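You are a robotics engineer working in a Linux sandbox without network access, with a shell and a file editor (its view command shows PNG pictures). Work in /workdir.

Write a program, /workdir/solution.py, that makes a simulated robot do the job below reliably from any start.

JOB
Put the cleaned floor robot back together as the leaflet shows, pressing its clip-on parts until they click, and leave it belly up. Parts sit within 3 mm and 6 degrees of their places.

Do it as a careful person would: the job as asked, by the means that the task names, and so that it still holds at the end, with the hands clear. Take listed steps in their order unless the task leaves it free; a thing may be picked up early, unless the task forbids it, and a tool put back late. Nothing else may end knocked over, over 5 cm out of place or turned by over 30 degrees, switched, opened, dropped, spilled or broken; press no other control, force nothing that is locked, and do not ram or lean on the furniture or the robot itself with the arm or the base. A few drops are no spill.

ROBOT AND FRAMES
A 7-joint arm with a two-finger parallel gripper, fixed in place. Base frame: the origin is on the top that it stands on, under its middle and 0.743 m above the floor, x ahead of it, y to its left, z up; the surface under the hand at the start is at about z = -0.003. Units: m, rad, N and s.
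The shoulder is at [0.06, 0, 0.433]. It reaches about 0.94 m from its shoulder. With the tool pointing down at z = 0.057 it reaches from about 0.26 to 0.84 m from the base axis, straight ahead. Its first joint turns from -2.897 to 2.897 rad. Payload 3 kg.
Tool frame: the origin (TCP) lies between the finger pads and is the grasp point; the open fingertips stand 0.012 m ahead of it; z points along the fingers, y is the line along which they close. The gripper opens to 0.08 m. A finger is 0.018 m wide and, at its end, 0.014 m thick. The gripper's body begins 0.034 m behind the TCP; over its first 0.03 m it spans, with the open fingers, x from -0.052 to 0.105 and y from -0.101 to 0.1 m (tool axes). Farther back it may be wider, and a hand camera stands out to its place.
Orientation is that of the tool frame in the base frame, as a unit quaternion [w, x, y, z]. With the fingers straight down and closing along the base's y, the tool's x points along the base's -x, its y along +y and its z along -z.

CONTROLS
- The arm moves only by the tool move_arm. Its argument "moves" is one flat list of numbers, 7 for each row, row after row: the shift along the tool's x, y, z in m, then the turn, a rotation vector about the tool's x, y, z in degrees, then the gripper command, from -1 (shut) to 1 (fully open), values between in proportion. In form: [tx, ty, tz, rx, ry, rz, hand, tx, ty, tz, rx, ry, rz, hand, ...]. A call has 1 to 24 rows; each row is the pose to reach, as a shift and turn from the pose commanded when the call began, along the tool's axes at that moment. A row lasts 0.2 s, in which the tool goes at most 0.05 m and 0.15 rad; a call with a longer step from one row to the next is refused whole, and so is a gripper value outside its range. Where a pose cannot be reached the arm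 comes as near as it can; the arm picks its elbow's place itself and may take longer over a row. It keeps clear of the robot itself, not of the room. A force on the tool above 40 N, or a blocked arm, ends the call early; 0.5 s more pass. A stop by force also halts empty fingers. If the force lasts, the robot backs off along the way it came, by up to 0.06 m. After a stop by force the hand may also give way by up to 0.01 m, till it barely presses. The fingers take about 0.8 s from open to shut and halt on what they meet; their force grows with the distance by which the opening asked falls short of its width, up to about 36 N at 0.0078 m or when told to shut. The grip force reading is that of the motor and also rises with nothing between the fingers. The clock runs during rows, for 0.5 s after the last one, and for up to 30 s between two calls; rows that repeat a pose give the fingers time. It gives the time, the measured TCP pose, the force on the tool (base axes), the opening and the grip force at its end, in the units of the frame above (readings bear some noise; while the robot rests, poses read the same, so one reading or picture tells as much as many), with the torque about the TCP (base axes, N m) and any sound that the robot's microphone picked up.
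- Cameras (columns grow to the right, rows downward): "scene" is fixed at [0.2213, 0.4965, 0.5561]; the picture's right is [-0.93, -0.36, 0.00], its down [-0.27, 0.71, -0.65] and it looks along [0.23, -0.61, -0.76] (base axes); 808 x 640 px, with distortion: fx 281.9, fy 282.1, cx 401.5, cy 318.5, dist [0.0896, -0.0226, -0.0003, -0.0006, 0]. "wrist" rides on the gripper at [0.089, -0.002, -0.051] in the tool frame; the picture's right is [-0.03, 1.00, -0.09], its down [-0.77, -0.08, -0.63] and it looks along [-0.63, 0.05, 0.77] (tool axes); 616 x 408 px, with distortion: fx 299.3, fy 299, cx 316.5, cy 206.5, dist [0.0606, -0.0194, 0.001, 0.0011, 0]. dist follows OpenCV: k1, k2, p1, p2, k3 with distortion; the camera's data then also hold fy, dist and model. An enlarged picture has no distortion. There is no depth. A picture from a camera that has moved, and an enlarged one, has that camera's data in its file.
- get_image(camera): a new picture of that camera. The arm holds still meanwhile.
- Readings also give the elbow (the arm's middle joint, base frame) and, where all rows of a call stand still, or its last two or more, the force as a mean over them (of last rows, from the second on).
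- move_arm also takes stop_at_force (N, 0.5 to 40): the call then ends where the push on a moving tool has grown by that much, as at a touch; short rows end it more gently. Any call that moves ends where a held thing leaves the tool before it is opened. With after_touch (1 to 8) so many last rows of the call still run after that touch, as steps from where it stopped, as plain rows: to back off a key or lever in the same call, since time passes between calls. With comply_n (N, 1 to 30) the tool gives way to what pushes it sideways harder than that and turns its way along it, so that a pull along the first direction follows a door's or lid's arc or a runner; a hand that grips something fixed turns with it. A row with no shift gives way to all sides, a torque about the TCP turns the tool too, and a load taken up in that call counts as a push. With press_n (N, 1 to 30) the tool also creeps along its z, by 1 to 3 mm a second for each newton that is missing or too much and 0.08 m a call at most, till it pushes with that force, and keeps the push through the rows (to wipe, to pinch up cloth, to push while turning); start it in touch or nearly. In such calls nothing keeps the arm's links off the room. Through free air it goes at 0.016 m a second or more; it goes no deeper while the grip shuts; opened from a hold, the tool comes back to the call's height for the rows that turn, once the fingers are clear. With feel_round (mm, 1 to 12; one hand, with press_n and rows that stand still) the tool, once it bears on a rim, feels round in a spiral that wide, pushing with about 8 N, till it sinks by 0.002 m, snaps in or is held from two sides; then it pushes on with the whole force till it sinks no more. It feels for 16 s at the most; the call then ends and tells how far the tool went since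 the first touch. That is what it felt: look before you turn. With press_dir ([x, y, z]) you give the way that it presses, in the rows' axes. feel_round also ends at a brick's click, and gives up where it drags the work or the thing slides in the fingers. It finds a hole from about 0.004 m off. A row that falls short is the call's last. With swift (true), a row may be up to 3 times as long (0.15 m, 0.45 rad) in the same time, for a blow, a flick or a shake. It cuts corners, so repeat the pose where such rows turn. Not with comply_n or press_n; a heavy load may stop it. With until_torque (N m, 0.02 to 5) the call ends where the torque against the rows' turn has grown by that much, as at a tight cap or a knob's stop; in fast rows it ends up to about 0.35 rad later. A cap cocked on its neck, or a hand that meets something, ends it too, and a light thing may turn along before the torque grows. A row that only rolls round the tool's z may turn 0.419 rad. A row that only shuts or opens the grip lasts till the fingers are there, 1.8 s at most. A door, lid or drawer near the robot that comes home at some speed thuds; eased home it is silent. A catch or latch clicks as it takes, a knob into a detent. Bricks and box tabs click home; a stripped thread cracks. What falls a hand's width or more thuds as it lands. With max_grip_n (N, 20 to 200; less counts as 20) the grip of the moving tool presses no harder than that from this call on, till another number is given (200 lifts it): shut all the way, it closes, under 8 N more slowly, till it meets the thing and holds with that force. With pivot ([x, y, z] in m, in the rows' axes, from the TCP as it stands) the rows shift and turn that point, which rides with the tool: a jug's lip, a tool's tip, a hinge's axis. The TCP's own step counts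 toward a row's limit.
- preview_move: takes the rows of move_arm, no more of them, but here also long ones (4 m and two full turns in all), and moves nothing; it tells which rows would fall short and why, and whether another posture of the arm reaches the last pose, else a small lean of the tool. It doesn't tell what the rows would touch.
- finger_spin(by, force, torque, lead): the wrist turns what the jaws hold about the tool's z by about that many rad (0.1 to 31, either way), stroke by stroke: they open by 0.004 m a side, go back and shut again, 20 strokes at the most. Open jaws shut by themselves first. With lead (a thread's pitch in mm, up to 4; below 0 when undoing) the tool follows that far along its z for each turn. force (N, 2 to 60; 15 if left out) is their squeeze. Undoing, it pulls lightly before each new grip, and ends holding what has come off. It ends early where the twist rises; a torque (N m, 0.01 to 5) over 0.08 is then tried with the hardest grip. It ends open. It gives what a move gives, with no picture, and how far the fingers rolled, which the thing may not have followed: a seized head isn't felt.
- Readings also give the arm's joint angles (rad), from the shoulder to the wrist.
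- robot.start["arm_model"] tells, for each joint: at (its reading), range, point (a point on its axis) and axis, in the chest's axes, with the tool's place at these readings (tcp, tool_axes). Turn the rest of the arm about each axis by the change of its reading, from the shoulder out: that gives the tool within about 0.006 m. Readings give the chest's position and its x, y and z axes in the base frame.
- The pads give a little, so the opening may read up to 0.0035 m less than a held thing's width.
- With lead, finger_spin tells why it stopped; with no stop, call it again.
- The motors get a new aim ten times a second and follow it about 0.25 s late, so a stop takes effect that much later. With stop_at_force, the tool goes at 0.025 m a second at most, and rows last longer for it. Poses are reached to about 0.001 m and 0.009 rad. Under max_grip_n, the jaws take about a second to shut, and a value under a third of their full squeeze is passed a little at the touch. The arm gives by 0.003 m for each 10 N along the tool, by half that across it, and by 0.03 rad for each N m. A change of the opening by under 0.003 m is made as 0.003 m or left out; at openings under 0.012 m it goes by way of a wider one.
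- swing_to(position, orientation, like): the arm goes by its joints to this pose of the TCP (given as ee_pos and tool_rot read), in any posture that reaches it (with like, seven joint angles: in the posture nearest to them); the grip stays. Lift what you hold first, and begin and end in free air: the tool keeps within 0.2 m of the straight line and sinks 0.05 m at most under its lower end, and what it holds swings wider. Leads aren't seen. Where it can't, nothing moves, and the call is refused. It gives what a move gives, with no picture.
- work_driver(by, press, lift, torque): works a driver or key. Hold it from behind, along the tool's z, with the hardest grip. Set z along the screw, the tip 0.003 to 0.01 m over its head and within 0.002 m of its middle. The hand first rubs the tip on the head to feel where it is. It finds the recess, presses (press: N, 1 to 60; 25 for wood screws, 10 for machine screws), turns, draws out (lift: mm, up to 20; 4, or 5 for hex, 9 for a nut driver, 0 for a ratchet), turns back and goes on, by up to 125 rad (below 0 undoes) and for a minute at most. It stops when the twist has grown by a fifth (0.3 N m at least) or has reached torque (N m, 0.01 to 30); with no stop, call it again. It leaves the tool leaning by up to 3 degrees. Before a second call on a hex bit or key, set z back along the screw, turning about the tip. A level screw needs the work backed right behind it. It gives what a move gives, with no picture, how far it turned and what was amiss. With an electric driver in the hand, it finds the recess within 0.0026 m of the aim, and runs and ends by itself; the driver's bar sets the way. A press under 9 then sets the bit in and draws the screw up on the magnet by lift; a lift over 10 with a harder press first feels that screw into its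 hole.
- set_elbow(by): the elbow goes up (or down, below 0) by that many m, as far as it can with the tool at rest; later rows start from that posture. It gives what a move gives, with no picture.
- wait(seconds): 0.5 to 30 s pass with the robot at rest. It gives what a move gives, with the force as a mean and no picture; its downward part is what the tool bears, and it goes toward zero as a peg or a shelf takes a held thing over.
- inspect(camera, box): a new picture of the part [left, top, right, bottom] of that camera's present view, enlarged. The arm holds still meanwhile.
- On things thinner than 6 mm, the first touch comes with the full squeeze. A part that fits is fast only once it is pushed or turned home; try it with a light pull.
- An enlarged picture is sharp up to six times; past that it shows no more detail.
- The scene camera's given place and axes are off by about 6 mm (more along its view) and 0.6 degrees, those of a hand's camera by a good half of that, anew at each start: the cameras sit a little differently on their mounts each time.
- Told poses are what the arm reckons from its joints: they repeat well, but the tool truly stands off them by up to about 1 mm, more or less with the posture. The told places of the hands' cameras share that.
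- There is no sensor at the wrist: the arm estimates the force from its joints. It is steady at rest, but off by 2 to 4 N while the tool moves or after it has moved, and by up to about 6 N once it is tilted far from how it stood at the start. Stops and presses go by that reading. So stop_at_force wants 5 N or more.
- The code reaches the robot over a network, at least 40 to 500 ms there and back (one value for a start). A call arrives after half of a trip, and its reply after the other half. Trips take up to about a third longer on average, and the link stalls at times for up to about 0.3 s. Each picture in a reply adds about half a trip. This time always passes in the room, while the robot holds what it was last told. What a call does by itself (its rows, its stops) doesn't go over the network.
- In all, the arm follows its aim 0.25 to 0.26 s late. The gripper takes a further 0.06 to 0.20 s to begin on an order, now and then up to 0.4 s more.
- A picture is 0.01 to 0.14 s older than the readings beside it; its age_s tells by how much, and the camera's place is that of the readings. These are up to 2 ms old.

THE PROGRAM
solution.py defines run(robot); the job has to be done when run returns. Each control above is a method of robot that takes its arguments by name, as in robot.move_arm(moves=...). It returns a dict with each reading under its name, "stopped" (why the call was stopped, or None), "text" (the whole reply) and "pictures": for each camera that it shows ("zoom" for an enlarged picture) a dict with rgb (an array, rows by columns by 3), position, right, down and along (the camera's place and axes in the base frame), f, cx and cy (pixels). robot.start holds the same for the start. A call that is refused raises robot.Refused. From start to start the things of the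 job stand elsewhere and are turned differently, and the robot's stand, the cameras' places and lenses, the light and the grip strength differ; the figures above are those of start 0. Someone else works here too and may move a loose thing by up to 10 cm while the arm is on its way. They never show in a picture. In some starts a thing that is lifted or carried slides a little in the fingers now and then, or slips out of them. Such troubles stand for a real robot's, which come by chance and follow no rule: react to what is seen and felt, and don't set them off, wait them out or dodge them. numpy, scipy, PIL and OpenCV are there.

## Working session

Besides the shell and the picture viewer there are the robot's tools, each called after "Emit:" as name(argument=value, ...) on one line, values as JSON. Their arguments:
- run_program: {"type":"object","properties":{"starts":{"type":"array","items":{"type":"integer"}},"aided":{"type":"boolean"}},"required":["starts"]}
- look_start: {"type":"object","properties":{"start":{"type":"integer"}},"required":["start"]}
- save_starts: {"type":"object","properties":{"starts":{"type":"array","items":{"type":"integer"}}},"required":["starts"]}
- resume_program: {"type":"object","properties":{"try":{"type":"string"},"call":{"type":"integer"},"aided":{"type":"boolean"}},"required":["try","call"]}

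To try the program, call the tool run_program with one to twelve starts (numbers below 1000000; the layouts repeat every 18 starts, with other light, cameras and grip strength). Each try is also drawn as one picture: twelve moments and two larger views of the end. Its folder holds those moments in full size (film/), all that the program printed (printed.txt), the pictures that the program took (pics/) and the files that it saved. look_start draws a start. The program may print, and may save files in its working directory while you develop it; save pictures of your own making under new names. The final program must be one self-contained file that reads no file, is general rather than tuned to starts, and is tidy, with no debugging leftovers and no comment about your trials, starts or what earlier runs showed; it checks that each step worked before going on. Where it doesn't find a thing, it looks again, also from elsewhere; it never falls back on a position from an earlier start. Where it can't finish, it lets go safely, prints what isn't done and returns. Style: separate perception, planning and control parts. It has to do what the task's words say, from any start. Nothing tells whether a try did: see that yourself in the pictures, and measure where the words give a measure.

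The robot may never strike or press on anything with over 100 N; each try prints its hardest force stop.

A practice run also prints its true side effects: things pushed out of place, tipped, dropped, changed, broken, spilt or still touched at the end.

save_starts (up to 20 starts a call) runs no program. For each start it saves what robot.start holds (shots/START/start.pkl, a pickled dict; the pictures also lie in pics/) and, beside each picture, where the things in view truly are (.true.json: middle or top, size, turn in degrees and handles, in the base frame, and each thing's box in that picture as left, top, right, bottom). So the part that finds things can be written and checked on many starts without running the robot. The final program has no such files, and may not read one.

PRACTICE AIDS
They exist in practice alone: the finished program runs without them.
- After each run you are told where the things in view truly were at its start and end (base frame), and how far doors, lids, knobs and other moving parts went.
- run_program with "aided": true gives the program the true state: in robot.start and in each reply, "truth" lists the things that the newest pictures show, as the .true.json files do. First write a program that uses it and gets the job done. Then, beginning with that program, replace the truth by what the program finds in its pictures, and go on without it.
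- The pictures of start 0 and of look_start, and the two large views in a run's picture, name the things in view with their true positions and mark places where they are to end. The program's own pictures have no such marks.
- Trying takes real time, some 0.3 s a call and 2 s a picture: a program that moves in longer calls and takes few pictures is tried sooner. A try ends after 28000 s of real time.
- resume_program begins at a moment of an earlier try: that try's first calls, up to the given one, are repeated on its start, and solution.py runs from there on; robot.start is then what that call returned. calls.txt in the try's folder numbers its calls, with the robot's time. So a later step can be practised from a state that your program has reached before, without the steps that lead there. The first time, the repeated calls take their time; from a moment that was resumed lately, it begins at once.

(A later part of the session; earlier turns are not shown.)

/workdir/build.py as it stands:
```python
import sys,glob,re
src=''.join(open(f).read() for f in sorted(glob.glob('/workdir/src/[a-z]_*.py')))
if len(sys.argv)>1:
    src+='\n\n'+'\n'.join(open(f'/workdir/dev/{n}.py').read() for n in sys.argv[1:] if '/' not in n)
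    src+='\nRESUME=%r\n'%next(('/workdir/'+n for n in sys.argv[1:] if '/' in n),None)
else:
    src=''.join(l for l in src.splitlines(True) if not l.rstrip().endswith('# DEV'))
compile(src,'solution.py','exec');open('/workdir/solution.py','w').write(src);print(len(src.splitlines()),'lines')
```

Emit:
run_program(starts=[144,145,146,147,148,149,150,151,152,153])

```text
start 144: the program ran to its end; ended at 840 s after 490 calls; force stops 0; side effects: none; picture: runs/037_start144/film.png
truly, at the start (base frame, m): floor robot body middle [0.36, -0.066, 0.042], turned -104.0 degrees; battery pack middle [0.142, -0.341, 0.023], turned -88.0 degrees; brush roller middle [0.436, 0.285, 0.02], turned -101.0 degrees; dust box middle [0.251, 0.36, 0.027], turned 92.0 degrees; mesh screen middle [0.369, -0.314, 0.013], turned 74.0 degrees; pleated filter middle [0.273, -0.498, 0.013], turned 73.0 degrees; battery cover middle [0.119, -0.445, 0.012], turned 148.0 degrees; brush guard middle [0.531, 0.272, 0.015], turned -80.0 degrees; axle clip middle [0.322, 0.283, 0.013], turned 91.0 degrees; wheel module middle [0.356, 0.151, 0.036], turned -128.0 degrees; side brush middle [0.279, 0.201, 0.012], turned 47.0 degrees; axle clip middle [0.331, 0.388, 0.013], turned 87.0 degrees; wheel module middle [0.297, -0.247, 0.036], turned -133.0 degrees; side brush middle [0.282, -0.337, 0.012], turned -7.0 degrees; ball caster middle [0.358, 0.248, 0.02], turned 102.0 degrees; mop plate middle [0.435, -0.384, 0.012], turned -93.0 degrees
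truly, at the end (base frame, m): floor robot body middle [0.36, -0.066, 0.042], turned -104.0 degrees; brush roller middle [0.371, -0.069, 0.058], turned -104.0 degrees; dust box middle [0.437, -0.084, 0.056], turned 76.0 degrees; pleated filter middle [0.437, -0.084, 0.08], turned -104.0 degrees; battery cover middle [0.294, -0.05, 0.073], turned 76.0 degrees; brush guard middle [0.371, -0.069, 0.077], turned -104.0 degrees; axle clip middle [0.393, 0.019, 0.072], turned 76.0 degrees; wheel module middle [0.4, 0.05, 0.058], turned -104.0 degrees; side brush middle [0.284, 0.049, 0.078], turned -104.0 degrees; axle clip middle [0.35, -0.156, 0.072], turned -104.0 degrees; wheel module middle [0.343, -0.187, 0.058], turned -104.0 degrees; side brush middle [0.235, -0.154, 0.078], turned -103.0 degrees; ball caster middle [0.241, -0.037, 0.072], turned -165.0 degrees; mop plate middle [0.482, -0.095, 0.076], turned -104.0 degrees; service mat middle [0.342, -0.058, 0.003], turned -101.0 degrees; leaflet middle [0.676, -0.027, 0.129], turned -101.0 degrees
All parts are home.

start 145: the program ran to its end; ended at 1143 s after 611 calls; force stops 0; side effects: none; picture: runs/037_start145/film.png
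truly, at the start (base frame, m): floor robot body middle [0.459, -0.126, 0.04], turned -159.0 degrees; battery pack middle [0.184, -0.124, 0.021], turned -78.0 degrees; brush roller middle [0.891, 0.154, 0.01], turned 116.0 degrees; dust box middle [0.714, 0.215, 0.025], turned 180.0 degrees; mesh screen middle [0.276, -0.294, 0.011], turned 29.0 degrees; pleated filter middle [0.086, -0.387, 0.008], turned 111.0 degrees; battery cover middle [0.068, -0.212, 0.01], turned 118.0 degrees; brush guard middle [0.816, -0.051, 0.014], turned -23.0 degrees; axle clip middle [0.54, 0.274, 0.003], turned 59.0 degrees; wheel module middle [0.616, 0.026, 0.035], turned 49.0 degrees; side brush middle [0.564, 0.137, 0.01], turned 151.0 degrees; axle clip middle [0.78, 0.148, 0.011], turned 170.0 degrees; wheel module middle [0.289, -0.197, 0.035], turned 35.0 degrees; side brush middle [0.199, -0.26, 0.01], turned 6.0 degrees; ball caster middle [0.728, 0.133, 0.018], turned 78.0 degrees; mop plate middle [0.256, -0.448, 0.009], turned 177.0 degrees
truly, at the end (base frame, m): floor robot body middle [0.46, -0.126, 0.04], turned -159.0 degrees; brush roller middle [0.466, -0.137, 0.057], turned -159.0 degrees; dust box middle [0.489, -0.201, 0.054], turned -159.0 degrees; pleated filter middle [0.488, -0.201, 0.079], turned -159.0 degrees; battery cover middle [0.436, -0.062, 0.072], turned 21.0 degrees; brush guard middle [0.465, -0.137, 0.076], turned -159.0 degrees; axle clip middle [0.55, -0.105, 0.071], turned 21.0 degrees; wheel module middle [0.58, -0.093, 0.056], turned 21.0 degrees; side brush middle [0.525, 0.018, 0.077], turned 81.0 degrees; axle clip middle [0.379, -0.17, 0.071], turned -159.0 degrees; wheel module middle [0.349, -0.181, 0.057], turned 21.0 degrees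; side brush middle [0.334, -0.076, 0.077], turned -39.0 degrees; ball caster middle [0.416, -0.01, 0.071], turned -9.0 degrees; mop plate middle [0.505, -0.244, 0.075], turned -159.0 degrees; service mat middle [0.464, -0.107, 0.001], turned -150.0 degrees; leaflet middle [0.639, -0.356, 0.127], turned -151.0 degrees
All parts are home.

start 146: the program ran to its end; ended at 908 s after 535 calls; force stops 0; side effects: none; picture: runs/037_start146/film.png
truly, at the start (base frame, m): floor robot body middle [0.42, -0.026, 0.036], turned -130.0 degrees; battery pack middle [0.156, -0.173, 0.017], turned 173.0 degrees; brush roller middle [0.619, 0.234, 0.014], turned -40.0 degrees; dust box middle [0.588, 0.428, 0.019], turned -107.0 degrees; mesh screen middle [0.343, -0.242, 0.008], turned 157.0 degrees; pleated filter middle [0.136, -0.349, 0.007], turned -6.0 degrees; battery cover middle [0.04, -0.258, 0.006], turned -11.0 degrees; brush guard middle [0.764, 0.128, 0.009], turned -33.0 degrees; axle clip middle [0.651, 0.386, 0.0], turned -155.0 degrees; wheel module middle [0.52, 0.16, 0.03], turned -152.0 degrees; side brush middle [0.454, 0.261, 0.007], turned 11.0 degrees; axle clip middle [0.387, 0.364, 0.0], turned 176.0 degrees; wheel module middle [0.267, -0.168, 0.03], turned 56.0 degrees; side brush middle [0.219, -0.244, 0.007], turned -161.0 degrees; ball caster middle [0.604, 0.331, 0.015], turned 112.0 degrees; mop plate middle [0.34, -0.441, 0.005], turned -60.0 degrees
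truly, at the end (base frame, m): floor robot body middle [0.421, -0.026, 0.036], turned -130.0 degrees; brush roller middle [0.43, -0.033, 0.052], turned -130.0 degrees; dust box middle [0.48, -0.076, 0.049], turned -130.0 degrees; pleated filter middle [0.48, -0.076, 0.073], turned 50.0 degrees; battery cover middle [0.371, 0.017, 0.066], turned -130.0 degrees; brush guard middle [0.43, -0.033, 0.07], turned 49.0 degrees; axle clip middle [0.373, -0.1, 0.065], turned -130.0 degrees; wheel module middle [0.507, 0.057, 0.052], turned -130.0 degrees; side brush middle [0.409, 0.125, 0.071], turned 110.0 degrees; axle clip middle [0.487, 0.033, 0.065], turned -130.0 degrees; wheel module middle [0.353, -0.124, 0.051], turned 50.0 degrees; side brush middle [0.291, -0.042, 0.071], turned -11.0 degrees; ball caster middle [0.33, 0.052, 0.066], turned -119.0 degrees; mop plate middle [0.514, -0.105, 0.069], turned 50.0 degrees; service mat middle [0.414, -0.016, -0.002], turned -127.0 degrees; leaflet middle [0.665, -0.189, 0.124], turned -125.0 degrees
All parts are home.

start 147: the program ran to its end; ended at 1151 s after 596 calls; force stops 0; side effects: none; picture: runs/037_start147/film.png
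truly, at the start (base frame, m): floor robot body middle [0.452, 0.403, 0.04], turned 141.0 degrees; battery pack middle [0.274, 0.632, 0.022], turned 177.0 degrees; brush roller middle [0.71, 0.235, 0.019], turned 14.0 degrees; dust box middle [0.829, 0.344, 0.026], turned -43.0 degrees; mesh screen middle [0.203, 0.469, 0.013], turned -39.0 degrees; pleated filter middle [0.036, 0.564, 0.012], turned 92.0 degrees; battery cover middle [0.09, 0.692, 0.01], turned 4.0 degrees; brush guard middle [0.668, 0.092, 0.015], turned -70.0 degrees; axle clip middle [0.823, 0.275, 0.013], turned 89.0 degrees; wheel module middle [0.621, 0.322, 0.035], turned -26.0 degrees; side brush middle [0.704, 0.403, 0.012], turned -60.0 degrees; axle clip middle [0.855, 0.19, 0.005], turned 132.0 degrees; wheel module middle [0.287, 0.503, 0.035], turned 140.0 degrees; side brush middle [0.209, 0.551, 0.012], turned -24.0 degrees; ball caster middle [0.679, 0.334, 0.02], turned -3.0 degrees; mop plate middle [0.062, 0.423, 0.01], turned -39.0 degrees
truly, at the end (base frame, m): floor robot body middle [0.454, 0.403, 0.04], turned 141.0 degrees; brush roller middle [0.446, 0.395, 0.057], turned 141.0 degrees; dust box middle [0.406, 0.343, 0.054], turned 141.0 degrees; pleated filter middle [0.406, 0.343, 0.078], turned -39.0 degrees; battery cover middle [0.495, 0.454, 0.071], turned -39.0 degrees; brush guard middle [0.447, 0.394, 0.074], turned -39.0 degrees; axle clip middle [0.379, 0.449, 0.07], turned 141.0 degrees; wheel module middle [0.539, 0.321, 0.056], turned -39.0 degrees; side brush middle [0.585, 0.423, 0.076], turned 141.0 degrees; axle clip middle [0.515, 0.34, 0.07], turned -38.0 degrees; wheel module middle [0.355, 0.468, 0.056], turned 141.0 degrees; side brush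 middle [0.445, 0.546, 0.076], turned 21.0 degrees; ball caster middle [0.528, 0.496, 0.07], turned -84.0 degrees; mop plate middle [0.378, 0.309, 0.074], turned 141.0 degrees; service mat middle [0.442, 0.416, 0.003], turned 150.0 degrees; leaflet middle [0.323, 0.127, 0.13], turned 150.0 degrees
dust box: it slipped out of the fingers
All parts are home.

start 148: the program ran to its end; ended at 1364 s after 637 calls; force stops 0; side effects: none; picture: runs/037_start148/film.png
truly, at the start (base frame, m): floor robot body middle [0.48, 0.014, 0.042], turned -132.0 degrees; battery pack middle [0.235, -0.089, 0.023], turned 41.0 degrees; brush roller middle [0.824, 0.273, 0.02], turned -127.0 degrees; dust box middle [0.631, 0.422, 0.027], turned 8.0 degrees; mesh screen middle [0.378, -0.193, 0.013], turned -138.0 degrees; pleated filter middle [0.22, -0.321, 0.012], turned -43.0 degrees; battery cover middle [0.097, -0.224, 0.011], turned -25.0 degrees; brush guard middle [0.85, 0.08, 0.013], turned 123.0 degrees; axle clip middle [0.651, 0.222, 0.013], turned -80.0 degrees; wheel module middle [0.607, 0.168, 0.037], turned 22.0 degrees; side brush middle [0.547, 0.313, 0.012], turned 33.0 degrees; axle clip middle [0.745, 0.367, 0.013], turned -69.0 degrees; wheel module middle [0.339, -0.127, 0.037], turned -144.0 degrees; side brush middle [0.269, -0.18, 0.012], turned 116.0 degrees; ball caster middle [0.455, 0.355, 0.012], turned 34.0 degrees; mop plate middle [0.358, -0.335, 0.012], turned 60.0 degrees
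truly, at the end (base frame, m): floor robot body middle [0.481, 0.014, 0.042], turned -132.0 degrees; brush roller middle [0.49, 0.007, 0.059], turned -132.0 degrees; dust box middle [0.542, -0.041, 0.057], turned 48.0 degrees; pleated filter middle [0.541, -0.041, 0.082], turned 48.0 degrees; battery cover middle [0.429, 0.061, 0.074], turned -132.0 degrees; brush guard middle [0.49, 0.006, 0.078], turned -132.0 degrees; axle clip middle [0.552, 0.075, 0.073], turned 48.0 degrees; wheel module middle [0.574, 0.099, 0.059], turned 48.0 degrees; side brush middle [0.473, 0.175, 0.08], turned 108.0 degrees; axle clip middle [0.427, -0.062, 0.073], turned -132.0 degrees; wheel module middle [0.405, -0.086, 0.059], turned -132.0 degrees; side brush middle [0.328, 0.015, 0.08], turned 108.0 degrees; ball caster middle [0.387, 0.1, 0.074], turned -43.0 degrees; mop plate middle [0.576, -0.072, 0.078], turned -132.0 degrees; service mat middle [0.48, 0.014, 0.003], turned -132.0 degrees; leaflet middle [0.709, -0.182, 0.128], turned -134.0 degrees
axle clip: it has moved
axle clip: it slipped out of the fingers
brush guard: it slipped out of the fingers
All parts are home.

start 149: the program ran to its end; ended at 1741 s after 704 calls; force stops 0; side effects: none; picture: runs/037_start149/film.png
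truly, at the start (base frame, m): floor robot body middle [0.369, 0.126, 0.039], turned -79.0 degrees; battery pack middle [0.475, -0.33, 0.017], turned 93.0 degrees; brush roller middle [0.352, 0.453, 0.017], turned -84.0 degrees; dust box middle [0.189, 0.501, 0.024], turned 70.0 degrees; mesh screen middle [0.453, -0.082, 0.011], turned 90.0 degrees; pleated filter middle [0.34, -0.334, 0.008], turned -7.0 degrees; battery cover middle [0.281, -0.249, 0.009], turned 99.0 degrees; brush guard middle [0.485, 0.522, 0.013], turned -143.0 degrees; axle clip middle [0.246, 0.441, 0.011], turned 24.0 degrees; wheel module middle [0.312, 0.326, 0.034], turned 70.0 degrees; side brush middle [0.195, 0.359, 0.01], turned 36.0 degrees; axle clip middle [0.055, 0.355, 0.003], turned 8.0 degrees; wheel module middle [0.352, -0.069, 0.034], turned 103.0 degrees; side brush middle [0.358, -0.143, 0.01], turned 120.0 degrees; ball caster middle [0.256, 0.599, 0.01], turned 80.0 degrees; mop plate middle [0.532, -0.157, 0.01], turned 95.0 degrees
truly, at the end (base frame, m): floor robot body middle [0.37, 0.127, 0.039], turned -79.0 degrees; brush roller middle [0.381, 0.13, 0.056], turned -79.0 degrees; dust box middle [0.447, 0.141, 0.053], turned 101.0 degrees; pleated filter middle [0.447, 0.141, 0.077], turned 101.0 degrees; battery cover middle [0.304, 0.114, 0.07], turned 101.0 degrees; brush guard middle [0.381, 0.129, 0.073], turned 101.0 degrees; axle clip middle [0.364, 0.216, 0.069], turned 101.0 degrees; wheel module middle [0.358, 0.247, 0.055], turned 101.0 degrees; side brush middle [0.242, 0.213, 0.075], turned 162.0 degrees; axle clip middle [0.398, 0.041, 0.069], turned -79.0 degrees; wheel module middle [0.404, 0.01, 0.055], turned -79.0 degrees; side brush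 middle [0.3, 0.013, 0.075], turned 41.0 degrees; ball caster middle [0.25, 0.104, 0.069], turned -172.0 degrees; mop plate middle [0.491, 0.15, 0.073], turned -79.0 degrees; service mat middle [0.354, 0.126, 0.001], turned -84.0 degrees; leaflet middle [0.657, 0.222, 0.127], turned -85.0 degrees
battery pack: it slipped out of the fingers
All parts are home.

start 150: the program ran to its end; ended at 932 s after 501 calls; force stops 2, the hardest at 67 N; side effects: none; picture: runs/037_start150/film.png
truly, at the start (base frame, m): floor robot body middle [0.364, 0.072, 0.038], turned -94.0 degrees; battery pack middle [0.235, -0.134, 0.019], turned 81.0 degrees; brush roller middle [0.484, 0.506, 0.015], turned 78.0 degrees; dust box middle [0.265, 0.493, 0.023], turned -134.0 degrees; mesh screen middle [0.427, -0.153, 0.009], turned 83.0 degrees; pleated filter middle [0.39, -0.304, 0.008], turned -66.0 degrees; battery cover middle [0.191, -0.352, 0.007], turned -131.0 degrees; brush guard middle [0.597, 0.42, 0.008], turned -97.0 degrees; axle clip middle [0.363, 0.558, 0.001], turned -138.0 degrees; wheel module middle [0.368, 0.257, 0.032], turned 92.0 degrees; side brush middle [0.329, 0.327, 0.008], turned -50.0 degrees; axle clip middle [0.354, 0.486, 0.009], turned -51.0 degrees; wheel module middle [0.34, -0.131, 0.032], turned 85.0 degrees; side brush middle [0.322, -0.212, 0.008], turned 119.0 degrees; ball caster middle [0.329, 0.413, 0.016], turned -122.0 degrees; mop plate middle [0.498, -0.239, 0.008], turned -90.0 degrees
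truly, at the end (base frame, m): floor robot body middle [0.364, 0.073, 0.038], turned -94.0 degrees; brush roller middle [0.376, 0.072, 0.054], turned -94.0 degrees; dust box middle [0.444, 0.068, 0.052], turned -94.0 degrees; pleated filter middle [0.445, 0.068, 0.076], turned 86.0 degrees; battery cover middle [0.297, 0.077, 0.069], turned -94.0 degrees; brush guard middle [0.376, 0.072, 0.073], turned -94.0 degrees; axle clip middle [0.37, -0.018, 0.068], turned -94.0 degrees; wheel module middle [0.368, -0.05, 0.054], turned -94.0 degrees; side brush middle [0.262, 0.191, 0.074], turned 146.0 degrees; axle clip middle [0.382, 0.162, 0.068], turned -94.0 degrees; wheel module middle [0.385, 0.194, 0.054], turned 86.0 degrees; side brush middle [0.266, -0.02, 0.074], turned 26.0 degrees; ball caster middle [0.241, 0.081, 0.069], turned -27.0 degrees; mop plate middle [0.489, 0.064, 0.072], turned -94.0 degrees; service mat middle [0.364, 0.072, -0.001], turned -94.0 degrees; leaflet middle [0.671, 0.092, 0.125], turned -96.0 degrees
All parts are home.

start 151: the program ran to its end; ended at 875 s after 521 calls; force stops 0; side effects: none; picture: runs/037_start151/film.png
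truly, at the start (base frame, m): floor robot body middle [0.403, 0.101, 0.037], turned -96.0 degrees; battery pack middle [0.22, -0.104, 0.018], turned -126.0 degrees; brush roller middle [0.538, 0.516, 0.015], turned -81.0 degrees; dust box middle [0.335, 0.496, 0.022], turned -157.0 degrees; mesh screen middle [0.422, -0.119, 0.009], turned 51.0 degrees; pleated filter middle [0.363, -0.259, 0.008], turned -12.0 degrees; battery cover middle [0.189, -0.284, 0.007], turned 19.0 degrees; brush guard middle [0.639, 0.437, 0.011], turned 118.0 degrees; axle clip middle [0.337, 0.557, 0.009], turned 35.0 degrees; wheel module middle [0.44, 0.296, 0.032], turned -112.0 degrees; side brush middle [0.315, 0.362, 0.008], turned -172.0 degrees; axle clip middle [0.466, 0.594, 0.001], turned 1.0 degrees; wheel module middle [0.341, -0.097, 0.032], turned 87.0 degrees; side brush middle [0.314, -0.184, 0.008], turned -49.0 degrees; ball caster middle [0.436, 0.361, 0.016], turned 44.0 degrees; mop plate middle [0.468, -0.267, 0.008], turned -83.0 degrees
truly, at the end (base frame, m): floor robot body middle [0.403, 0.101, 0.037], turned -96.0 degrees; brush roller middle [0.415, 0.101, 0.054], turned -96.0 degrees; dust box middle [0.482, 0.093, 0.051], turned -96.0 degrees; pleated filter middle [0.482, 0.093, 0.076], turned 84.0 degrees; battery cover middle [0.337, 0.108, 0.068], turned -96.0 degrees; brush guard middle [0.415, 0.1, 0.072], turned 84.0 degrees; axle clip middle [0.424, 0.188, 0.067], turned 84.0 degrees; wheel module middle [0.427, 0.22, 0.054], turned -96.0 degrees; side brush middle [0.306, 0.221, 0.073], turned 144.0 degrees; axle clip middle [0.406, 0.011, 0.067], turned 84.0 degrees; wheel module middle [0.402, -0.02, 0.053], turned -96.0 degrees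; side brush middle [0.285, 0.015, 0.073], turned 144.0 degrees; ball caster middle [0.282, 0.114, 0.068], turned -119.0 degrees; mop plate middle [0.526, 0.088, 0.071], turned 84.0 degrees; service mat middle [0.392, 0.109, -0.001], turned -103.0 degrees; leaflet middle [0.72, 0.119, 0.125], turned -103.0 degrees
All parts are home.

start 152: the program ran to its end; ended at 860 s after 494 calls; force stops 0; side effects: none; picture: runs/037_start152/film.png
truly, at the start (base frame, m): floor robot body middle [0.38, 0.065, 0.043], turned -87.0 degrees; battery pack middle [0.236, -0.21, 0.024], turned -132.0 degrees; brush roller middle [0.431, 0.41, 0.021], turned -95.0 degrees; dust box middle [0.381, 0.564, 0.025], turned -155.0 degrees; mesh screen middle [0.422, -0.184, 0.014], turned 76.0 degrees; pleated filter middle [0.377, -0.371, 0.014], turned 152.0 degrees; battery cover middle [0.228, -0.332, 0.013], turned -132.0 degrees; brush guard middle [0.563, 0.441, 0.017], turned -125.0 degrees; axle clip middle [0.275, 0.455, 0.014], turned 62.0 degrees; wheel module middle [0.367, 0.267, 0.038], turned 116.0 degrees; side brush middle [0.258, 0.324, 0.013], turned -146.0 degrees; axle clip middle [0.264, 0.404, 0.014], turned 111.0 degrees; wheel module middle [0.337, -0.13, 0.038], turned 77.0 degrees; side brush middle [0.32, -0.218, 0.013], turned 144.0 degrees; ball caster middle [0.147, 0.356, 0.013], turned -103.0 degrees; mop plate middle [0.505, -0.246, 0.013], turned 103.0 degrees
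truly, at the end (base frame, m): floor robot body middle [0.38, 0.065, 0.043], turned -87.0 degrees; brush roller middle [0.392, 0.067, 0.061], turned -87.0 degrees; dust box middle [0.462, 0.07, 0.058], turned -87.0 degrees; pleated filter middle [0.462, 0.07, 0.083], turned -87.0 degrees; battery cover middle [0.311, 0.061, 0.075], turned -87.0 degrees; brush guard middle [0.392, 0.066, 0.079], turned -87.0 degrees; axle clip middle [0.397, -0.027, 0.074], turned -87.0 degrees; wheel module middle [0.385, 0.191, 0.061], turned 93.0 degrees; side brush middle [0.281, 0.173, 0.081], turned 33.0 degrees; axle clip middle [0.387, 0.158, 0.074], turned 93.0 degrees; wheel module middle [0.399, -0.059, 0.06], turned 93.0 degrees; side brush middle [0.293, -0.042, 0.081], turned 33.0 degrees; ball caster middle [0.254, 0.058, 0.075], turned 35.0 degrees; mop plate middle [0.508, 0.072, 0.079], turned 93.0 degrees; service mat middle [0.368, 0.077, 0.004], turned -95.0 degrees; leaflet middle [0.692, 0.083, 0.13], turned -93.0 degrees
All parts are home.

start 153: the program ran to its end; ended at 1027 s after 569 calls; force stops 0; side effects: none; picture: runs/037_start153/film.png
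truly, at the start (base frame, m): floor robot body middle [0.375, -0.304, 0.04], turned -180.0 degrees; battery pack middle [0.138, -0.204, 0.022], turned 18.0 degrees; brush roller middle [0.713, -0.298, 0.019], turned -175.0 degrees; dust box middle [0.846, -0.194, 0.022], turned -108.0 degrees; mesh screen middle [0.164, -0.388, 0.012], turned 8.0 degrees; pleated filter middle [0.025, -0.402, 0.012], turned 8.0 degrees; battery cover middle [0.099, -0.287, 0.011], turned -166.0 degrees; brush guard middle [0.744, -0.414, 0.015], turned -13.0 degrees; axle clip middle [0.633, -0.03, 0.005], turned 63.0 degrees; wheel module middle [0.578, -0.253, 0.035], turned -7.0 degrees; side brush middle [0.608, -0.149, 0.011], turned 22.0 degrees; axle clip middle [0.696, -0.168, 0.012], turned 172.0 degrees; wheel module middle [0.199, -0.308, 0.035], turned 10.0 degrees; side brush middle [-0.045, -0.264, 0.011], turned 139.0 degrees; ball caster middle [0.632, -0.221, 0.019], turned 171.0 degrees; mop plate middle [0.038, -0.455, 0.011], turned -172.0 degrees
truly, at the end (base frame, m): floor robot body middle [0.376, -0.305, 0.04], turned -180.0 degrees; brush roller middle [0.377, -0.316, 0.057], turned -180.0 degrees; dust box middle [0.376, -0.383, 0.054], turned -180.0 degrees; pleated filter middle [0.376, -0.383, 0.078], turned -180.0 degrees; battery cover middle [0.375, -0.238, 0.071], turned -180.0 degrees; brush guard middle [0.376, -0.316, 0.075], turned -180.0 degrees; axle clip middle [0.464, -0.316, 0.07], turned 1.0 degrees; wheel module middle [0.495, -0.315, 0.056], turned 0.0 degrees; side brush middle [0.483, -0.196, 0.076], turned 60.0 degrees; axle clip middle [0.287, -0.317, 0.07], turned -180.0 degrees; wheel module middle [0.256, -0.317, 0.056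], turned 0.0 degrees; side brush middle [0.278, -0.216, 0.076], turned -60.0 degrees; ball caster middle [0.375, -0.184, 0.07], turned -143.0 degrees; mop plate middle [0.376, -0.427, 0.074], turned 1.0 degrees; service mat middle [0.389, -0.3, 0.003], turned -175.0 degrees; leaflet middle [0.43, -0.62, 0.129], turned 180.0 degrees
All parts are home.
```

```bash
cd /workdir; ls runs/037_start150 runs/037_start150/film; head -3 runs/037_start150/calls.txt; grep -i "force\|stop" runs/037_start150/calls.txt | head; cat runs/037_start150/printed.txt | cut -c1-300; ls dev | tr '\n' ' '
```

```text
runs/037_start150:
calls.txt
film
film.png
pics
printed.txt
solution.py

runs/037_start150/film:
00_0s.png
01_24s.png
02_84s.png
03_124s.png
04_164s.png
05_209s.png
06_295s.png
07_367s.png
08_458s.png
09_568s.png
10_791s.png
11_932s.png
1 1.1 s move_arm
2 3.0 s swing_to
3 3.3 s inspect
All parts are home.
aid.py aided.py ck.py d1.py devlog.py dragtest.py dropper.py ed.py k1.py k2.py l1.py l2.py lint.py lowshot.py m1.py m2.py m3.py m4.py meas.py mount7.npy p1.py p2.py p3.py p4.py plot.py q132.py q2.py q3.py r1.py r2.py rep.py s1.py s2.py show.py slides.py sv.py t1.py t2.py t3.py topple.py truth.py u1.py u2.py u3.py util.py v1.py w1.py w2.py w3.py w4.py w5.py x1.py x2.py xlib.py 
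```

View /workdir/runs/037_start150/film.png

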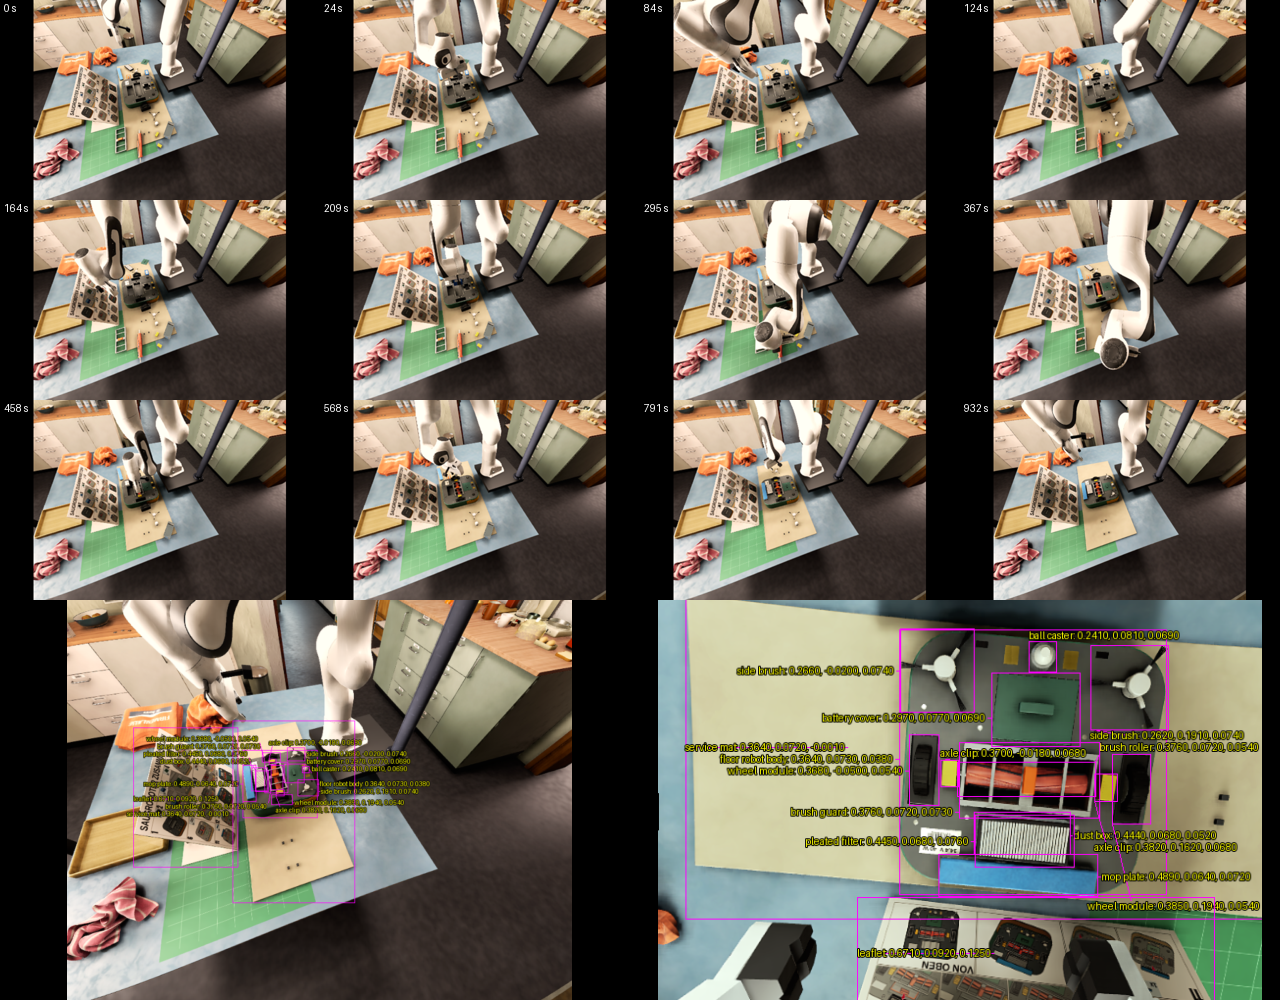

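```bash
cd /workdir && cp solution.py final_037.py && python3 build.py aid devlog
```

```text
2436 lines
```

Emit:
run_program(starts=[150], aided=true)

```text
start 150: the program ran to its end; ended at 889 s after 492 calls; force stops 0; side effects: none; picture: runs/038_start150/film.png
truly, at the start (base frame, m): floor robot body middle [0.364, 0.072, 0.038], turned -94.0 degrees; battery pack middle [0.235, -0.134, 0.019], turned 81.0 degrees; brush roller middle [0.484, 0.506, 0.015], turned 78.0 degrees; dust box middle [0.265, 0.493, 0.023], turned -134.0 degrees; mesh screen middle [0.427, -0.153, 0.009], turned 83.0 degrees; pleated filter middle [0.39, -0.304, 0.008], turned -66.0 degrees; battery cover middle [0.191, -0.352, 0.007], turned -131.0 degrees; brush guard middle [0.597, 0.42, 0.008], turned -97.0 degrees; axle clip middle [0.363, 0.558, 0.001], turned -138.0 degrees; wheel module middle [0.368, 0.257, 0.032], turned 92.0 degrees; side brush middle [0.329, 0.327, 0.008], turned -50.0 degrees; axle clip middle [0.354, 0.486, 0.009], turned -51.0 degrees; wheel module middle [0.34, -0.131, 0.032], turned 85.0 degrees; side brush middle [0.322, -0.212, 0.008], turned 119.0 degrees; ball caster middle [0.329, 0.413, 0.016], turned -122.0 degrees; mop plate middle [0.498, -0.239, 0.008], turned -90.0 degrees
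truly, at the end (base frame, m): floor robot body middle [0.365, 0.073, 0.038], turned -94.0 degrees; brush roller middle [0.376, 0.071, 0.054], turned -94.0 degrees; dust box middle [0.444, 0.067, 0.052], turned -94.0 degrees; pleated filter middle [0.444, 0.067, 0.076], turned 86.0 degrees; battery cover middle [0.297, 0.077, 0.069], turned -94.0 degrees; brush guard middle [0.376, 0.072, 0.073], turned -94.0 degrees; axle clip middle [0.37, -0.018, 0.068], turned -94.0 degrees; wheel module middle [0.368, -0.05, 0.054], turned -94.0 degrees; side brush middle [0.262, 0.191, 0.074], turned 146.0 degrees; axle clip middle [0.382, 0.162, 0.068], turned -94.0 degrees; wheel module middle [0.385, 0.194, 0.054], turned 86.0 degrees; side brush middle [0.266, -0.02, 0.074], turned 26.0 degrees; ball caster middle [0.241, 0.081, 0.069], turned -15.0 degrees; mop plate middle [0.49, 0.064, 0.072], turned -94.0 degrees; service mat middle [0.364, 0.072, -0.001], turned -94.0 degrees; leaflet middle [0.671, 0.092, 0.125], turned -96.0 degrees
All parts are home.
```

```bash
cd /workdir && python3 - <<'E'
import difflib
def L(r): 
    c=[l.split() for l in open(f'runs/{r}/calls.txt') if l[0].isdigit()]; return c
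a,b=L('037_start150'),L('038_start150')
k={'move_arm':'m','swing_to':'S','inspect':'i'}
sa,sb=(''.join(k.get(x[3],'?') for x in c) for c in (a,b))
for op in difflib.SequenceMatcher(None,sa,sb,autojunk=False).get_opcodes():
    if op[0]!='equal': print(op,sa[op[1]:op[2]],sb[op[3]:op[4]])
E
./lg 038_start150 "SEATED" 100
```

```text
('delete', 80, 83, 80, 80) SiS 
('delete', 116, 117, 113, 113) m 
('insert', 173, 173, 169, 170)  m
('delete', 194, 195, 191, 191) m 
('insert', 209, 209, 205, 206)  S
('delete', 210, 211, 207, 207) m 
('delete', 238, 239, 234, 234) m 
('delete', 312, 313, 307, 307) m 
('delete', 366, 367, 360, 360) m 
('delete', 387, 388, 380, 380) m 
('delete', 486, 487, 478, 478) m 
117 206: SEATED battery pack 0 {-0.6 -0.2 1.2|0 t0} 
142 251: SEATED battery cover 1 {0.4 0.4 -1.1|0 t0} 
170 300: SEATED brush roller 0 {-0.3 0.1 0.9|0 t0} 
191 339: SEATED axle clip 1 {0.3 -0.9 -1.6|0 t0} 
213 378: SEATED axle clip 1 {-0.4 -0.1 -1.6|0 t0} 
240 436: SEATED brush guard 1 {0.5 -0.2 -1.4|0 t0} 
273 492: SEATED wheel module 1 {0.4 0.5 -1.2|0 t0} 
307 551: SEATED wheel module 1 {0.1 0.2 -1.0|-0 t0} 
336 601: SEATED dust box 0 {0.5 -0.3 -1.1|0 t0} 
360 648: SEATED mesh screen 0 {0.4 0.4 -1.3|0 t0} 
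387 698: SEATED pleated filter 0 {-0.8 0.3 -0.7|0 t0} 
408 740: SEATED mop plate 1 {0.6 -1.1 -1.0|0 t0} 
430 784: SEATED side brush 1 {0 -0.4 -1.8|0 t0} 
455 836: SEATED side brush 1 {-0.2 0.7 -1.5|-0 t0} 
478 880: SEATED ball caster 1 {0.4 -0.1 -1.3|11 t0} 
```

```bash
cd /workdir && python3 - <<'E'
import difflib
def L(r): 
    c=[l.split() for l in open(f'runs/{r}/calls.txt') if l[0].isdigit()]; t=[0]+[float(x[1]) for x in c]
    return [(x[3][0] if x[3][0]!='s' else 'S',round(t[i+1]-t[i],1)) for i,x in enumerate(c)]
a,b=L('037_start150'),L('038_start150')
for (i,j),(k,l) in (((106,122),(103,118)),((162,174),(158,171)),((184,196),(181,192)),((205,218),(201,214)),((228,246),(224,241)),((298,314),(293,308)),((352,368),(346,361)),((378,396),(371,388)),((476,488),(468,479))):
    print(i+1,' '.join(f'{c}{t}' for c,t in a[i:j])); print(k+1,' '.join(f'{c}{t}' for c,t in b[k:l])); print()
E
cat > solution.py <<'E'
def run(robot):
    print(robot.start["text"][:500])
    raise SystemError("probe")
E
```

```text
107 S2.4 S2.2 i0.2 i0.4 m2.7 m2.3 m2.3 m1.4 m1.3 S1.2 m1.9 m3.1 m1.7 m1.6 m1.4 S2.6
104 S2.4 S2.2 i0.2 i0.3 m2.8 m2.3 m2.3 m1.3 m1.3 S1.3 m1.7 m3.1 m2.0 m1.3 S2.7

163 i0.2 i0.4 m2.5 m0.9 m1.3 m1.4 S1.2 m1.5 m2.8 m2.0 m1.3 S3.2
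159 i0.2 i0.3 m2.7 m0.9 m1.3 m1.3 S1.1 m1.6 m2.8 m1.8 m0.8 m1.2 S3.0

185 S1.9 S2.2 i0.2 m2.2 m2.3 m1.0 m1.7 m1.7 m1.3 m1.3 m1.4 S2.9
182 S1.9 S2.0 i0.2 m2.3 m2.3 m1.7 m1.8 m1.3 m1.3 m1.4 S2.9

206 i0.2 S2.7 S2.2 S2.1 i0.2 m2.5 m2.5 m0.9 m1.8 m1.0 m1.3 m1.3 S1.5
202 i0.2 S2.5 S2.4 S2.2 S1.2 i0.2 m2.3 m2.3 m1.7 m1.0 m1.3 m1.3 S1.6

229 m1.6 i0.2 i0.3 S4.0 S3.2 S1.1 i0.3 i0.3 i0.3 i0.3 m4.4 m2.9 m1.7 m1.8 m2.0 m2.0 m1.4 S2.1
225 m1.5 i0.3 i0.3 S4.0 S3.2 S1.1 i0.2 i0.4 i0.3 i0.4 m4.1 m2.0 m1.7 m1.1 m1.3 m1.4 S2.0

299 m1.3 m1.3 S1.5 S1.8 m1.3 m1.8 m1.7 m1.7 m1.8 m1.7 m1.7 m1.7 m1.8 m1.1 m1.1 S2.8
294 m1.3 m1.4 S1.4 S1.8 m1.7 m1.7 m1.8 m1.7 m1.7 m1.7 m1.8 m1.7 m1.1 m1.1 S2.8

353 i0.2 S2.1 S1.8 i0.2 i0.4 m2.7 m2.3 m1.3 m1.3 S1.2 m1.3 m3.2 m1.7 m1.6 m1.4 S2.8
347 i0.2 S2.1 S2.5 i0.2 i0.4 m2.6 m2.4 m1.3 m1.3 S1.2 m1.3 m3.2 m2.0 m1.4 S3.6

379 S2.5 S3.2 i0.2 i0.4 m3.2 m2.3 m1.3 m1.3 S1.1 m1.3 m1.8 m1.7 m0.8 m1.3 S2.8 m1.6 i0.2 S2.7
372 S2.4 S3.2 i0.3 i0.3 m3.2 m2.3 m1.3 m1.4 S1.0 m1.3 m1.8 m2.0 m1.1 S2.8 m1.5 i0.2 S2.8

477 S2.7 S1.4 i0.2 m2.6 m2.4 m1.3 m1.7 m1.7 m1.4 m1.3 m1.3 S4.4
469 S2.7 S1.4 i0.2 m2.6 m2.3 m1.5 m1.7 m1.1 m1.5 m1.4 S4.3
```

Emit:
resume_program(try="037_start150", call=244)

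```text
start 150: the program crashed; ended at 464 s after 0 calls; force stops 0; side effects: the hand isn't clear of vac guard; picture: runs/039_start150/film.png
truly, at the start (base frame, m): floor robot body middle [0.364, 0.072, 0.038], turned -94.0 degrees; battery pack middle [0.235, -0.134, 0.019], turned 81.0 degrees; brush roller middle [0.484, 0.506, 0.015], turned 78.0 degrees; dust box middle [0.265, 0.493, 0.023], turned -134.0 degrees; mesh screen middle [0.427, -0.153, 0.009], turned 83.0 degrees; pleated filter middle [0.39, -0.304, 0.008], turned -66.0 degrees; battery cover middle [0.191, -0.352, 0.007], turned -131.0 degrees; brush guard middle [0.597, 0.42, 0.008], turned -97.0 degrees; axle clip middle [0.363, 0.558, 0.001], turned -138.0 degrees; wheel module middle [0.368, 0.257, 0.032], turned 92.0 degrees; side brush middle [0.329, 0.327, 0.008], turned -50.0 degrees; axle clip middle [0.354, 0.486, 0.009], turned -51.0 degrees; wheel module middle [0.34, -0.131, 0.032], turned 85.0 degrees; side brush middle [0.322, -0.212, 0.008], turned 119.0 degrees; ball caster middle [0.329, 0.413, 0.016], turned -122.0 degrees; mop plate middle [0.498, -0.239, 0.008], turned -90.0 degrees
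truly, at the end (base frame, m): floor robot body middle [0.364, 0.072, 0.038], turned -94.0 degrees; brush roller middle [0.376, 0.071, 0.054], turned -94.0 degrees; dust box middle [0.265, 0.493, 0.023], turned -134.0 degrees; mesh screen middle [0.427, -0.153, 0.009], turned 83.0 degrees; battery cover middle [0.296, 0.077, 0.069], turned -94.0 degrees; brush guard middle [0.376, 0.072, 0.073], turned -94.0 degrees; axle clip middle [0.37, -0.018, 0.068], turned -94.0 degrees; wheel module middle [0.368, 0.257, 0.032], turned 92.0 degrees; side brush middle [0.329, 0.327, 0.008], turned -50.0 degrees; axle clip middle [0.382, 0.162, 0.068], turned -94.0 degrees; wheel module middle [0.341, -0.131, 0.032], turned 85.0 degrees; ball caster middle [0.329, 0.413, 0.016], turned -122.0 degrees; mop plate middle [0.498, -0.239, 0.008], turned -90.0 degrees; service mat middle [0.364, 0.072, -0.001], turned -94.0 degrees; leaflet middle [0.671, 0.092, 0.125], turned -96.0 degrees
time_s: 463.7
ee_pos: [0.3756, 0.0715, 0.0861]
tool_rot: [0.005, 0.037, 0.999, -0.004]
contact_force: [1.1, 1.2, 1.4]
mean force: [1.23, 1.23, 1.61]
moment: [-0.15, 0.19, -0.01]
width: 0.0197
grasp_force: 0.1
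joint angles: [0.258, 0.436, -0.038, 2.852, -0.047, -0.154, 0.342]
elbow: [0.2621, 0.05, 0.684]
joints allow a turn about the tool's z of: [2.967, -5.236]
chest position: [0.0002, -0.0002, 0.4331]
chest axes: [[1.0, 0.0, 0.0], [0.0, 1.0, 0.0], [0.0, 0.0, 1.0]]
Traceback (most recent call last):
  File "solution.py", line 3, in run
    raise SystemError("probe")
SystemError: probe
```

Emit:
resume_program(try="037_start150", call=243)

```text
start 150: the program crashed; ended at 462 s after 0 calls; force stops 0; side effects: vac guard is still touched; picture: runs/040_start150/film.png
truly, at the start (base frame, m): floor robot body middle [0.364, 0.072, 0.038], turned -94.0 degrees; battery pack middle [0.235, -0.134, 0.019], turned 81.0 degrees; brush roller middle [0.484, 0.506, 0.015], turned 78.0 degrees; dust box middle [0.265, 0.493, 0.023], turned -134.0 degrees; mesh screen middle [0.427, -0.153, 0.009], turned 83.0 degrees; pleated filter middle [0.39, -0.304, 0.008], turned -66.0 degrees; battery cover middle [0.191, -0.352, 0.007], turned -131.0 degrees; brush guard middle [0.597, 0.42, 0.008], turned -97.0 degrees; axle clip middle [0.363, 0.558, 0.001], turned -138.0 degrees; wheel module middle [0.368, 0.257, 0.032], turned 92.0 degrees; side brush middle [0.329, 0.327, 0.008], turned -50.0 degrees; axle clip middle [0.354, 0.486, 0.009], turned -51.0 degrees; wheel module middle [0.34, -0.131, 0.032], turned 85.0 degrees; side brush middle [0.322, -0.212, 0.008], turned 119.0 degrees; ball caster middle [0.329, 0.413, 0.016], turned -122.0 degrees; mop plate middle [0.498, -0.239, 0.008], turned -90.0 degrees
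truly, at the end (base frame, m): floor robot body middle [0.364, 0.072, 0.038], turned -94.0 degrees; brush roller middle [0.376, 0.071, 0.054], turned -94.0 degrees; dust box middle [0.265, 0.493, 0.023], turned -134.0 degrees; mesh screen middle [0.427, -0.153, 0.009], turned 83.0 degrees; battery cover middle [0.296, 0.077, 0.069], turned -94.0 degrees; brush guard middle [0.376, 0.072, 0.073], turned -94.0 degrees; axle clip middle [0.37, -0.018, 0.068], turned -94.0 degrees; wheel module middle [0.368, 0.257, 0.032], turned 92.0 degrees; side brush middle [0.329, 0.327, 0.008], turned -50.0 degrees; axle clip middle [0.382, 0.162, 0.068], turned -94.0 degrees; wheel module middle [0.341, -0.131, 0.032], turned 85.0 degrees; ball caster middle [0.329, 0.413, 0.016], turned -122.0 degrees; mop plate middle [0.498, -0.239, 0.008], turned -90.0 degrees; service mat middle [0.364, 0.072, -0.001], turned -94.0 degrees; leaflet middle [0.671, 0.092, 0.125], turned -96.0 degrees
time_s: 461.5
ee_pos: [0.3757, 0.0715, 0.0862]
tool_rot: [0.006, 0.037, 0.999, -0.003]
contact_force: [-3.4, 0.3, 31.5]
moment: [-0.14, 0.23, -0.02]
width: 0.0126
grasp_force: 34.4
joint angles: [0.257, 0.438, -0.038, 2.852, -0.047, -0.155, 0.342]
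elbow: [0.263, 0.05, 0.6839]
joints allow a turn about the tool's z of: [4.538, -6.283]
chest position: [-0.0, -0.0002, 0.4331]
chest axes: [[1.0, 0.0, 0.0004], [0.0, 1.0, 0.0001], [-0.0004, -0.0001, 1.0]]
Traceback (most recent call last):
  File "solution.py", line 3, in run
    raise SystemError("probe")
SystemError: probe
```

Emit:
resume_program(try="037_start150", call=240)

```text
start 150: the program crashed; ended at 456 s after 0 calls; force stops 0; side effects: vac guard is still touched; picture: runs/041_start150/film.png
truly, at the start (base frame, m): floor robot body middle [0.364, 0.072, 0.038], turned -94.0 degrees; battery pack middle [0.235, -0.134, 0.019], turned 81.0 degrees; brush roller middle [0.484, 0.506, 0.015], turned 78.0 degrees; dust box middle [0.265, 0.493, 0.023], turned -134.0 degrees; mesh screen middle [0.427, -0.153, 0.009], turned 83.0 degrees; pleated filter middle [0.39, -0.304, 0.008], turned -66.0 degrees; battery cover middle [0.191, -0.352, 0.007], turned -131.0 degrees; brush guard middle [0.597, 0.42, 0.008], turned -97.0 degrees; axle clip middle [0.363, 0.558, 0.001], turned -138.0 degrees; wheel module middle [0.368, 0.257, 0.032], turned 92.0 degrees; side brush middle [0.329, 0.327, 0.008], turned -50.0 degrees; axle clip middle [0.354, 0.486, 0.009], turned -51.0 degrees; wheel module middle [0.34, -0.131, 0.032], turned 85.0 degrees; side brush middle [0.322, -0.212, 0.008], turned 119.0 degrees; ball caster middle [0.329, 0.413, 0.016], turned -122.0 degrees; mop plate middle [0.498, -0.239, 0.008], turned -90.0 degrees
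truly, at the end (base frame, m): floor robot body middle [0.364, 0.072, 0.038], turned -94.0 degrees; brush roller middle [0.376, 0.071, 0.054], turned -94.0 degrees; dust box middle [0.265, 0.493, 0.023], turned -134.0 degrees; mesh screen middle [0.427, -0.153, 0.009], turned 83.0 degrees; battery cover middle [0.297, 0.077, 0.069], turned -94.0 degrees; brush guard middle [0.376, 0.072, 0.074], turned -94.0 degrees; axle clip middle [0.37, -0.018, 0.068], turned -94.0 degrees; wheel module middle [0.368, 0.257, 0.032], turned 92.0 degrees; side brush middle [0.329, 0.327, 0.008], turned -50.0 degrees; axle clip middle [0.382, 0.162, 0.068], turned -94.0 degrees; wheel module middle [0.341, -0.131, 0.032], turned 85.0 degrees; ball caster middle [0.329, 0.413, 0.016], turned -122.0 degrees; mop plate middle [0.498, -0.239, 0.008], turned -90.0 degrees; service mat middle [0.364, 0.072, -0.001], turned -94.0 degrees; leaflet middle [0.671, 0.092, 0.125], turned -96.0 degrees
time_s: 456.2
ee_pos: [0.376, 0.0717, 0.0872]
tool_rot: [0.003, 0.037, 0.999, -0.003]
contact_force: [1.2, -1.1, 15.2]
moment: [-0.2, 0.34, 0.1]
width: 0.0126
grasp_force: 34.4
joint angles: [0.251, 0.431, -0.035, 2.85, -0.051, -0.147, 0.344]
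elbow: [0.261, 0.049, 0.6859]
joints allow a turn about the tool's z of: [2.967, -5.236]
chest position: [0.0002, -0.0002, 0.4331]
chest axes: [[1.0, 0.0, 0.0], [0.0, 1.0, -0.0001], [0.0, 0.0001, 1.0]]
Traceback (most recent call last):
  File "solution.py", line 3, in run
    raise SystemError("probe")
SystemError: probe
```

```bash
cd /workdir && ./lgr 038_start150 213 241 160
```

```text
213 378: SEATED axle clip 1 {-0.4 -0.1 -1.6|0 t0} 
213 378: ---- checkpoint 
218 387: examined brush guard 0.945 0.945 1 {0.6 -0.5 -0.6|0 t7}  #28
218 387: grasp brush guard 0.0228 0 True 0.0136 0.03 
220 400: confirm 0.947 0.951 1 {0.6 -0.5 -0.6|0 t6}  #29
224 413: gripped 0.0126 0.0136 [1.7 1.5 0.1] 
227 414: in hand 0.945 0.82 <0.6 0 0|-0.3 0 0> {0 -1.2 -0.9|0 t7}  #30
234 423: in hand 0.951 0.838 <0 0 0|0.1 0 -0.1> {-0.1 -0.4 -0.7|-0 t0}  #31
234 423: body 0.985 0.268 <-0.6 0 0|0 0 0> 4  #32
237 432:   > heard: snap 
237 432:   bears [0 0.5 12] [-0.201 -0.329 3.61] 
238 433:   at 63.63 for 63 [1.7 0.9 3.3] 
238 433:   at 63.63 for 63 [1.7 0.9 3.3] 
238 433: release at 63.63 1 
240 436: SEATED brush guard 1 {0.5 -0.2 -1.4|0 t0} 
240 436: ---- checkpoint 
```

```bash
cd /workdir && cat > solution.py <<'E'
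import sys
def run(robot):
    s=robot.start
    print({k:s.get(k) for k in ("stopped","heard","contact_force","ee_pos")}, s["text"][480:], list(s))
    sys.tracebacklimit=0
    raise SystemError("probe")
E
```

```text
(no output)
```

Emit:
resume_program(try="037_start150", call=242)

```text
start 150: the program crashed; ended at 460 s after 0 calls; force stops 0; side effects: vac guard is still touched; picture: runs/042_start150/film.png
truly, at the start (base frame, m): floor robot body middle [0.364, 0.072, 0.038], turned -94.0 degrees; battery pack middle [0.235, -0.134, 0.019], turned 81.0 degrees; brush roller middle [0.484, 0.506, 0.015], turned 78.0 degrees; dust box middle [0.265, 0.493, 0.023], turned -134.0 degrees; mesh screen middle [0.427, -0.153, 0.009], turned 83.0 degrees; pleated filter middle [0.39, -0.304, 0.008], turned -66.0 degrees; battery cover middle [0.191, -0.352, 0.007], turned -131.0 degrees; brush guard middle [0.597, 0.42, 0.008], turned -97.0 degrees; axle clip middle [0.363, 0.558, 0.001], turned -138.0 degrees; wheel module middle [0.368, 0.257, 0.032], turned 92.0 degrees; side brush middle [0.329, 0.327, 0.008], turned -50.0 degrees; axle clip middle [0.354, 0.486, 0.009], turned -51.0 degrees; wheel module middle [0.34, -0.131, 0.032], turned 85.0 degrees; side brush middle [0.322, -0.212, 0.008], turned 119.0 degrees; ball caster middle [0.329, 0.413, 0.016], turned -122.0 degrees; mop plate middle [0.498, -0.239, 0.008], turned -90.0 degrees
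truly, at the end (base frame, m): floor robot body middle [0.364, 0.072, 0.038], turned -94.0 degrees; brush roller middle [0.376, 0.071, 0.054], turned -94.0 degrees; dust box middle [0.265, 0.493, 0.023], turned -134.0 degrees; mesh screen middle [0.427, -0.153, 0.009], turned 83.0 degrees; battery cover middle [0.296, 0.077, 0.069], turned -94.0 degrees; brush guard middle [0.376, 0.072, 0.073], turned -94.0 degrees; axle clip middle [0.37, -0.018, 0.068], turned -94.0 degrees; wheel module middle [0.368, 0.257, 0.032], turned 92.0 degrees; side brush middle [0.329, 0.327, 0.008], turned -50.0 degrees; axle clip middle [0.382, 0.162, 0.068], turned -94.0 degrees; wheel module middle [0.341, -0.131, 0.032], turned 85.0 degrees; ball caster middle [0.329, 0.413, 0.016], turned -122.0 degrees; mop plate middle [0.498, -0.239, 0.008], turned -90.0 degrees; service mat middle [0.364, 0.072, -0.001], turned -94.0 degrees; leaflet middle [0.671, 0.092, 0.125], turned -96.0 degrees
{'stopped': None, 'heard': None, 'contact_force': [-2.8, 2.4, 22.9], 'ee_pos': [0.3757, 0.0715, 0.0862]}  ['stopped', 'text', 'time_s', 'ee_pos', 'tool_rot', 'contact_force', 'moment', 'width', 'grasp_force', 'joint angles', 'elbow', "joints allow a turn about the tool's z of", 'chest position', 'chest axes', 'pictures', 'arm_model']
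SystemError: probe
```

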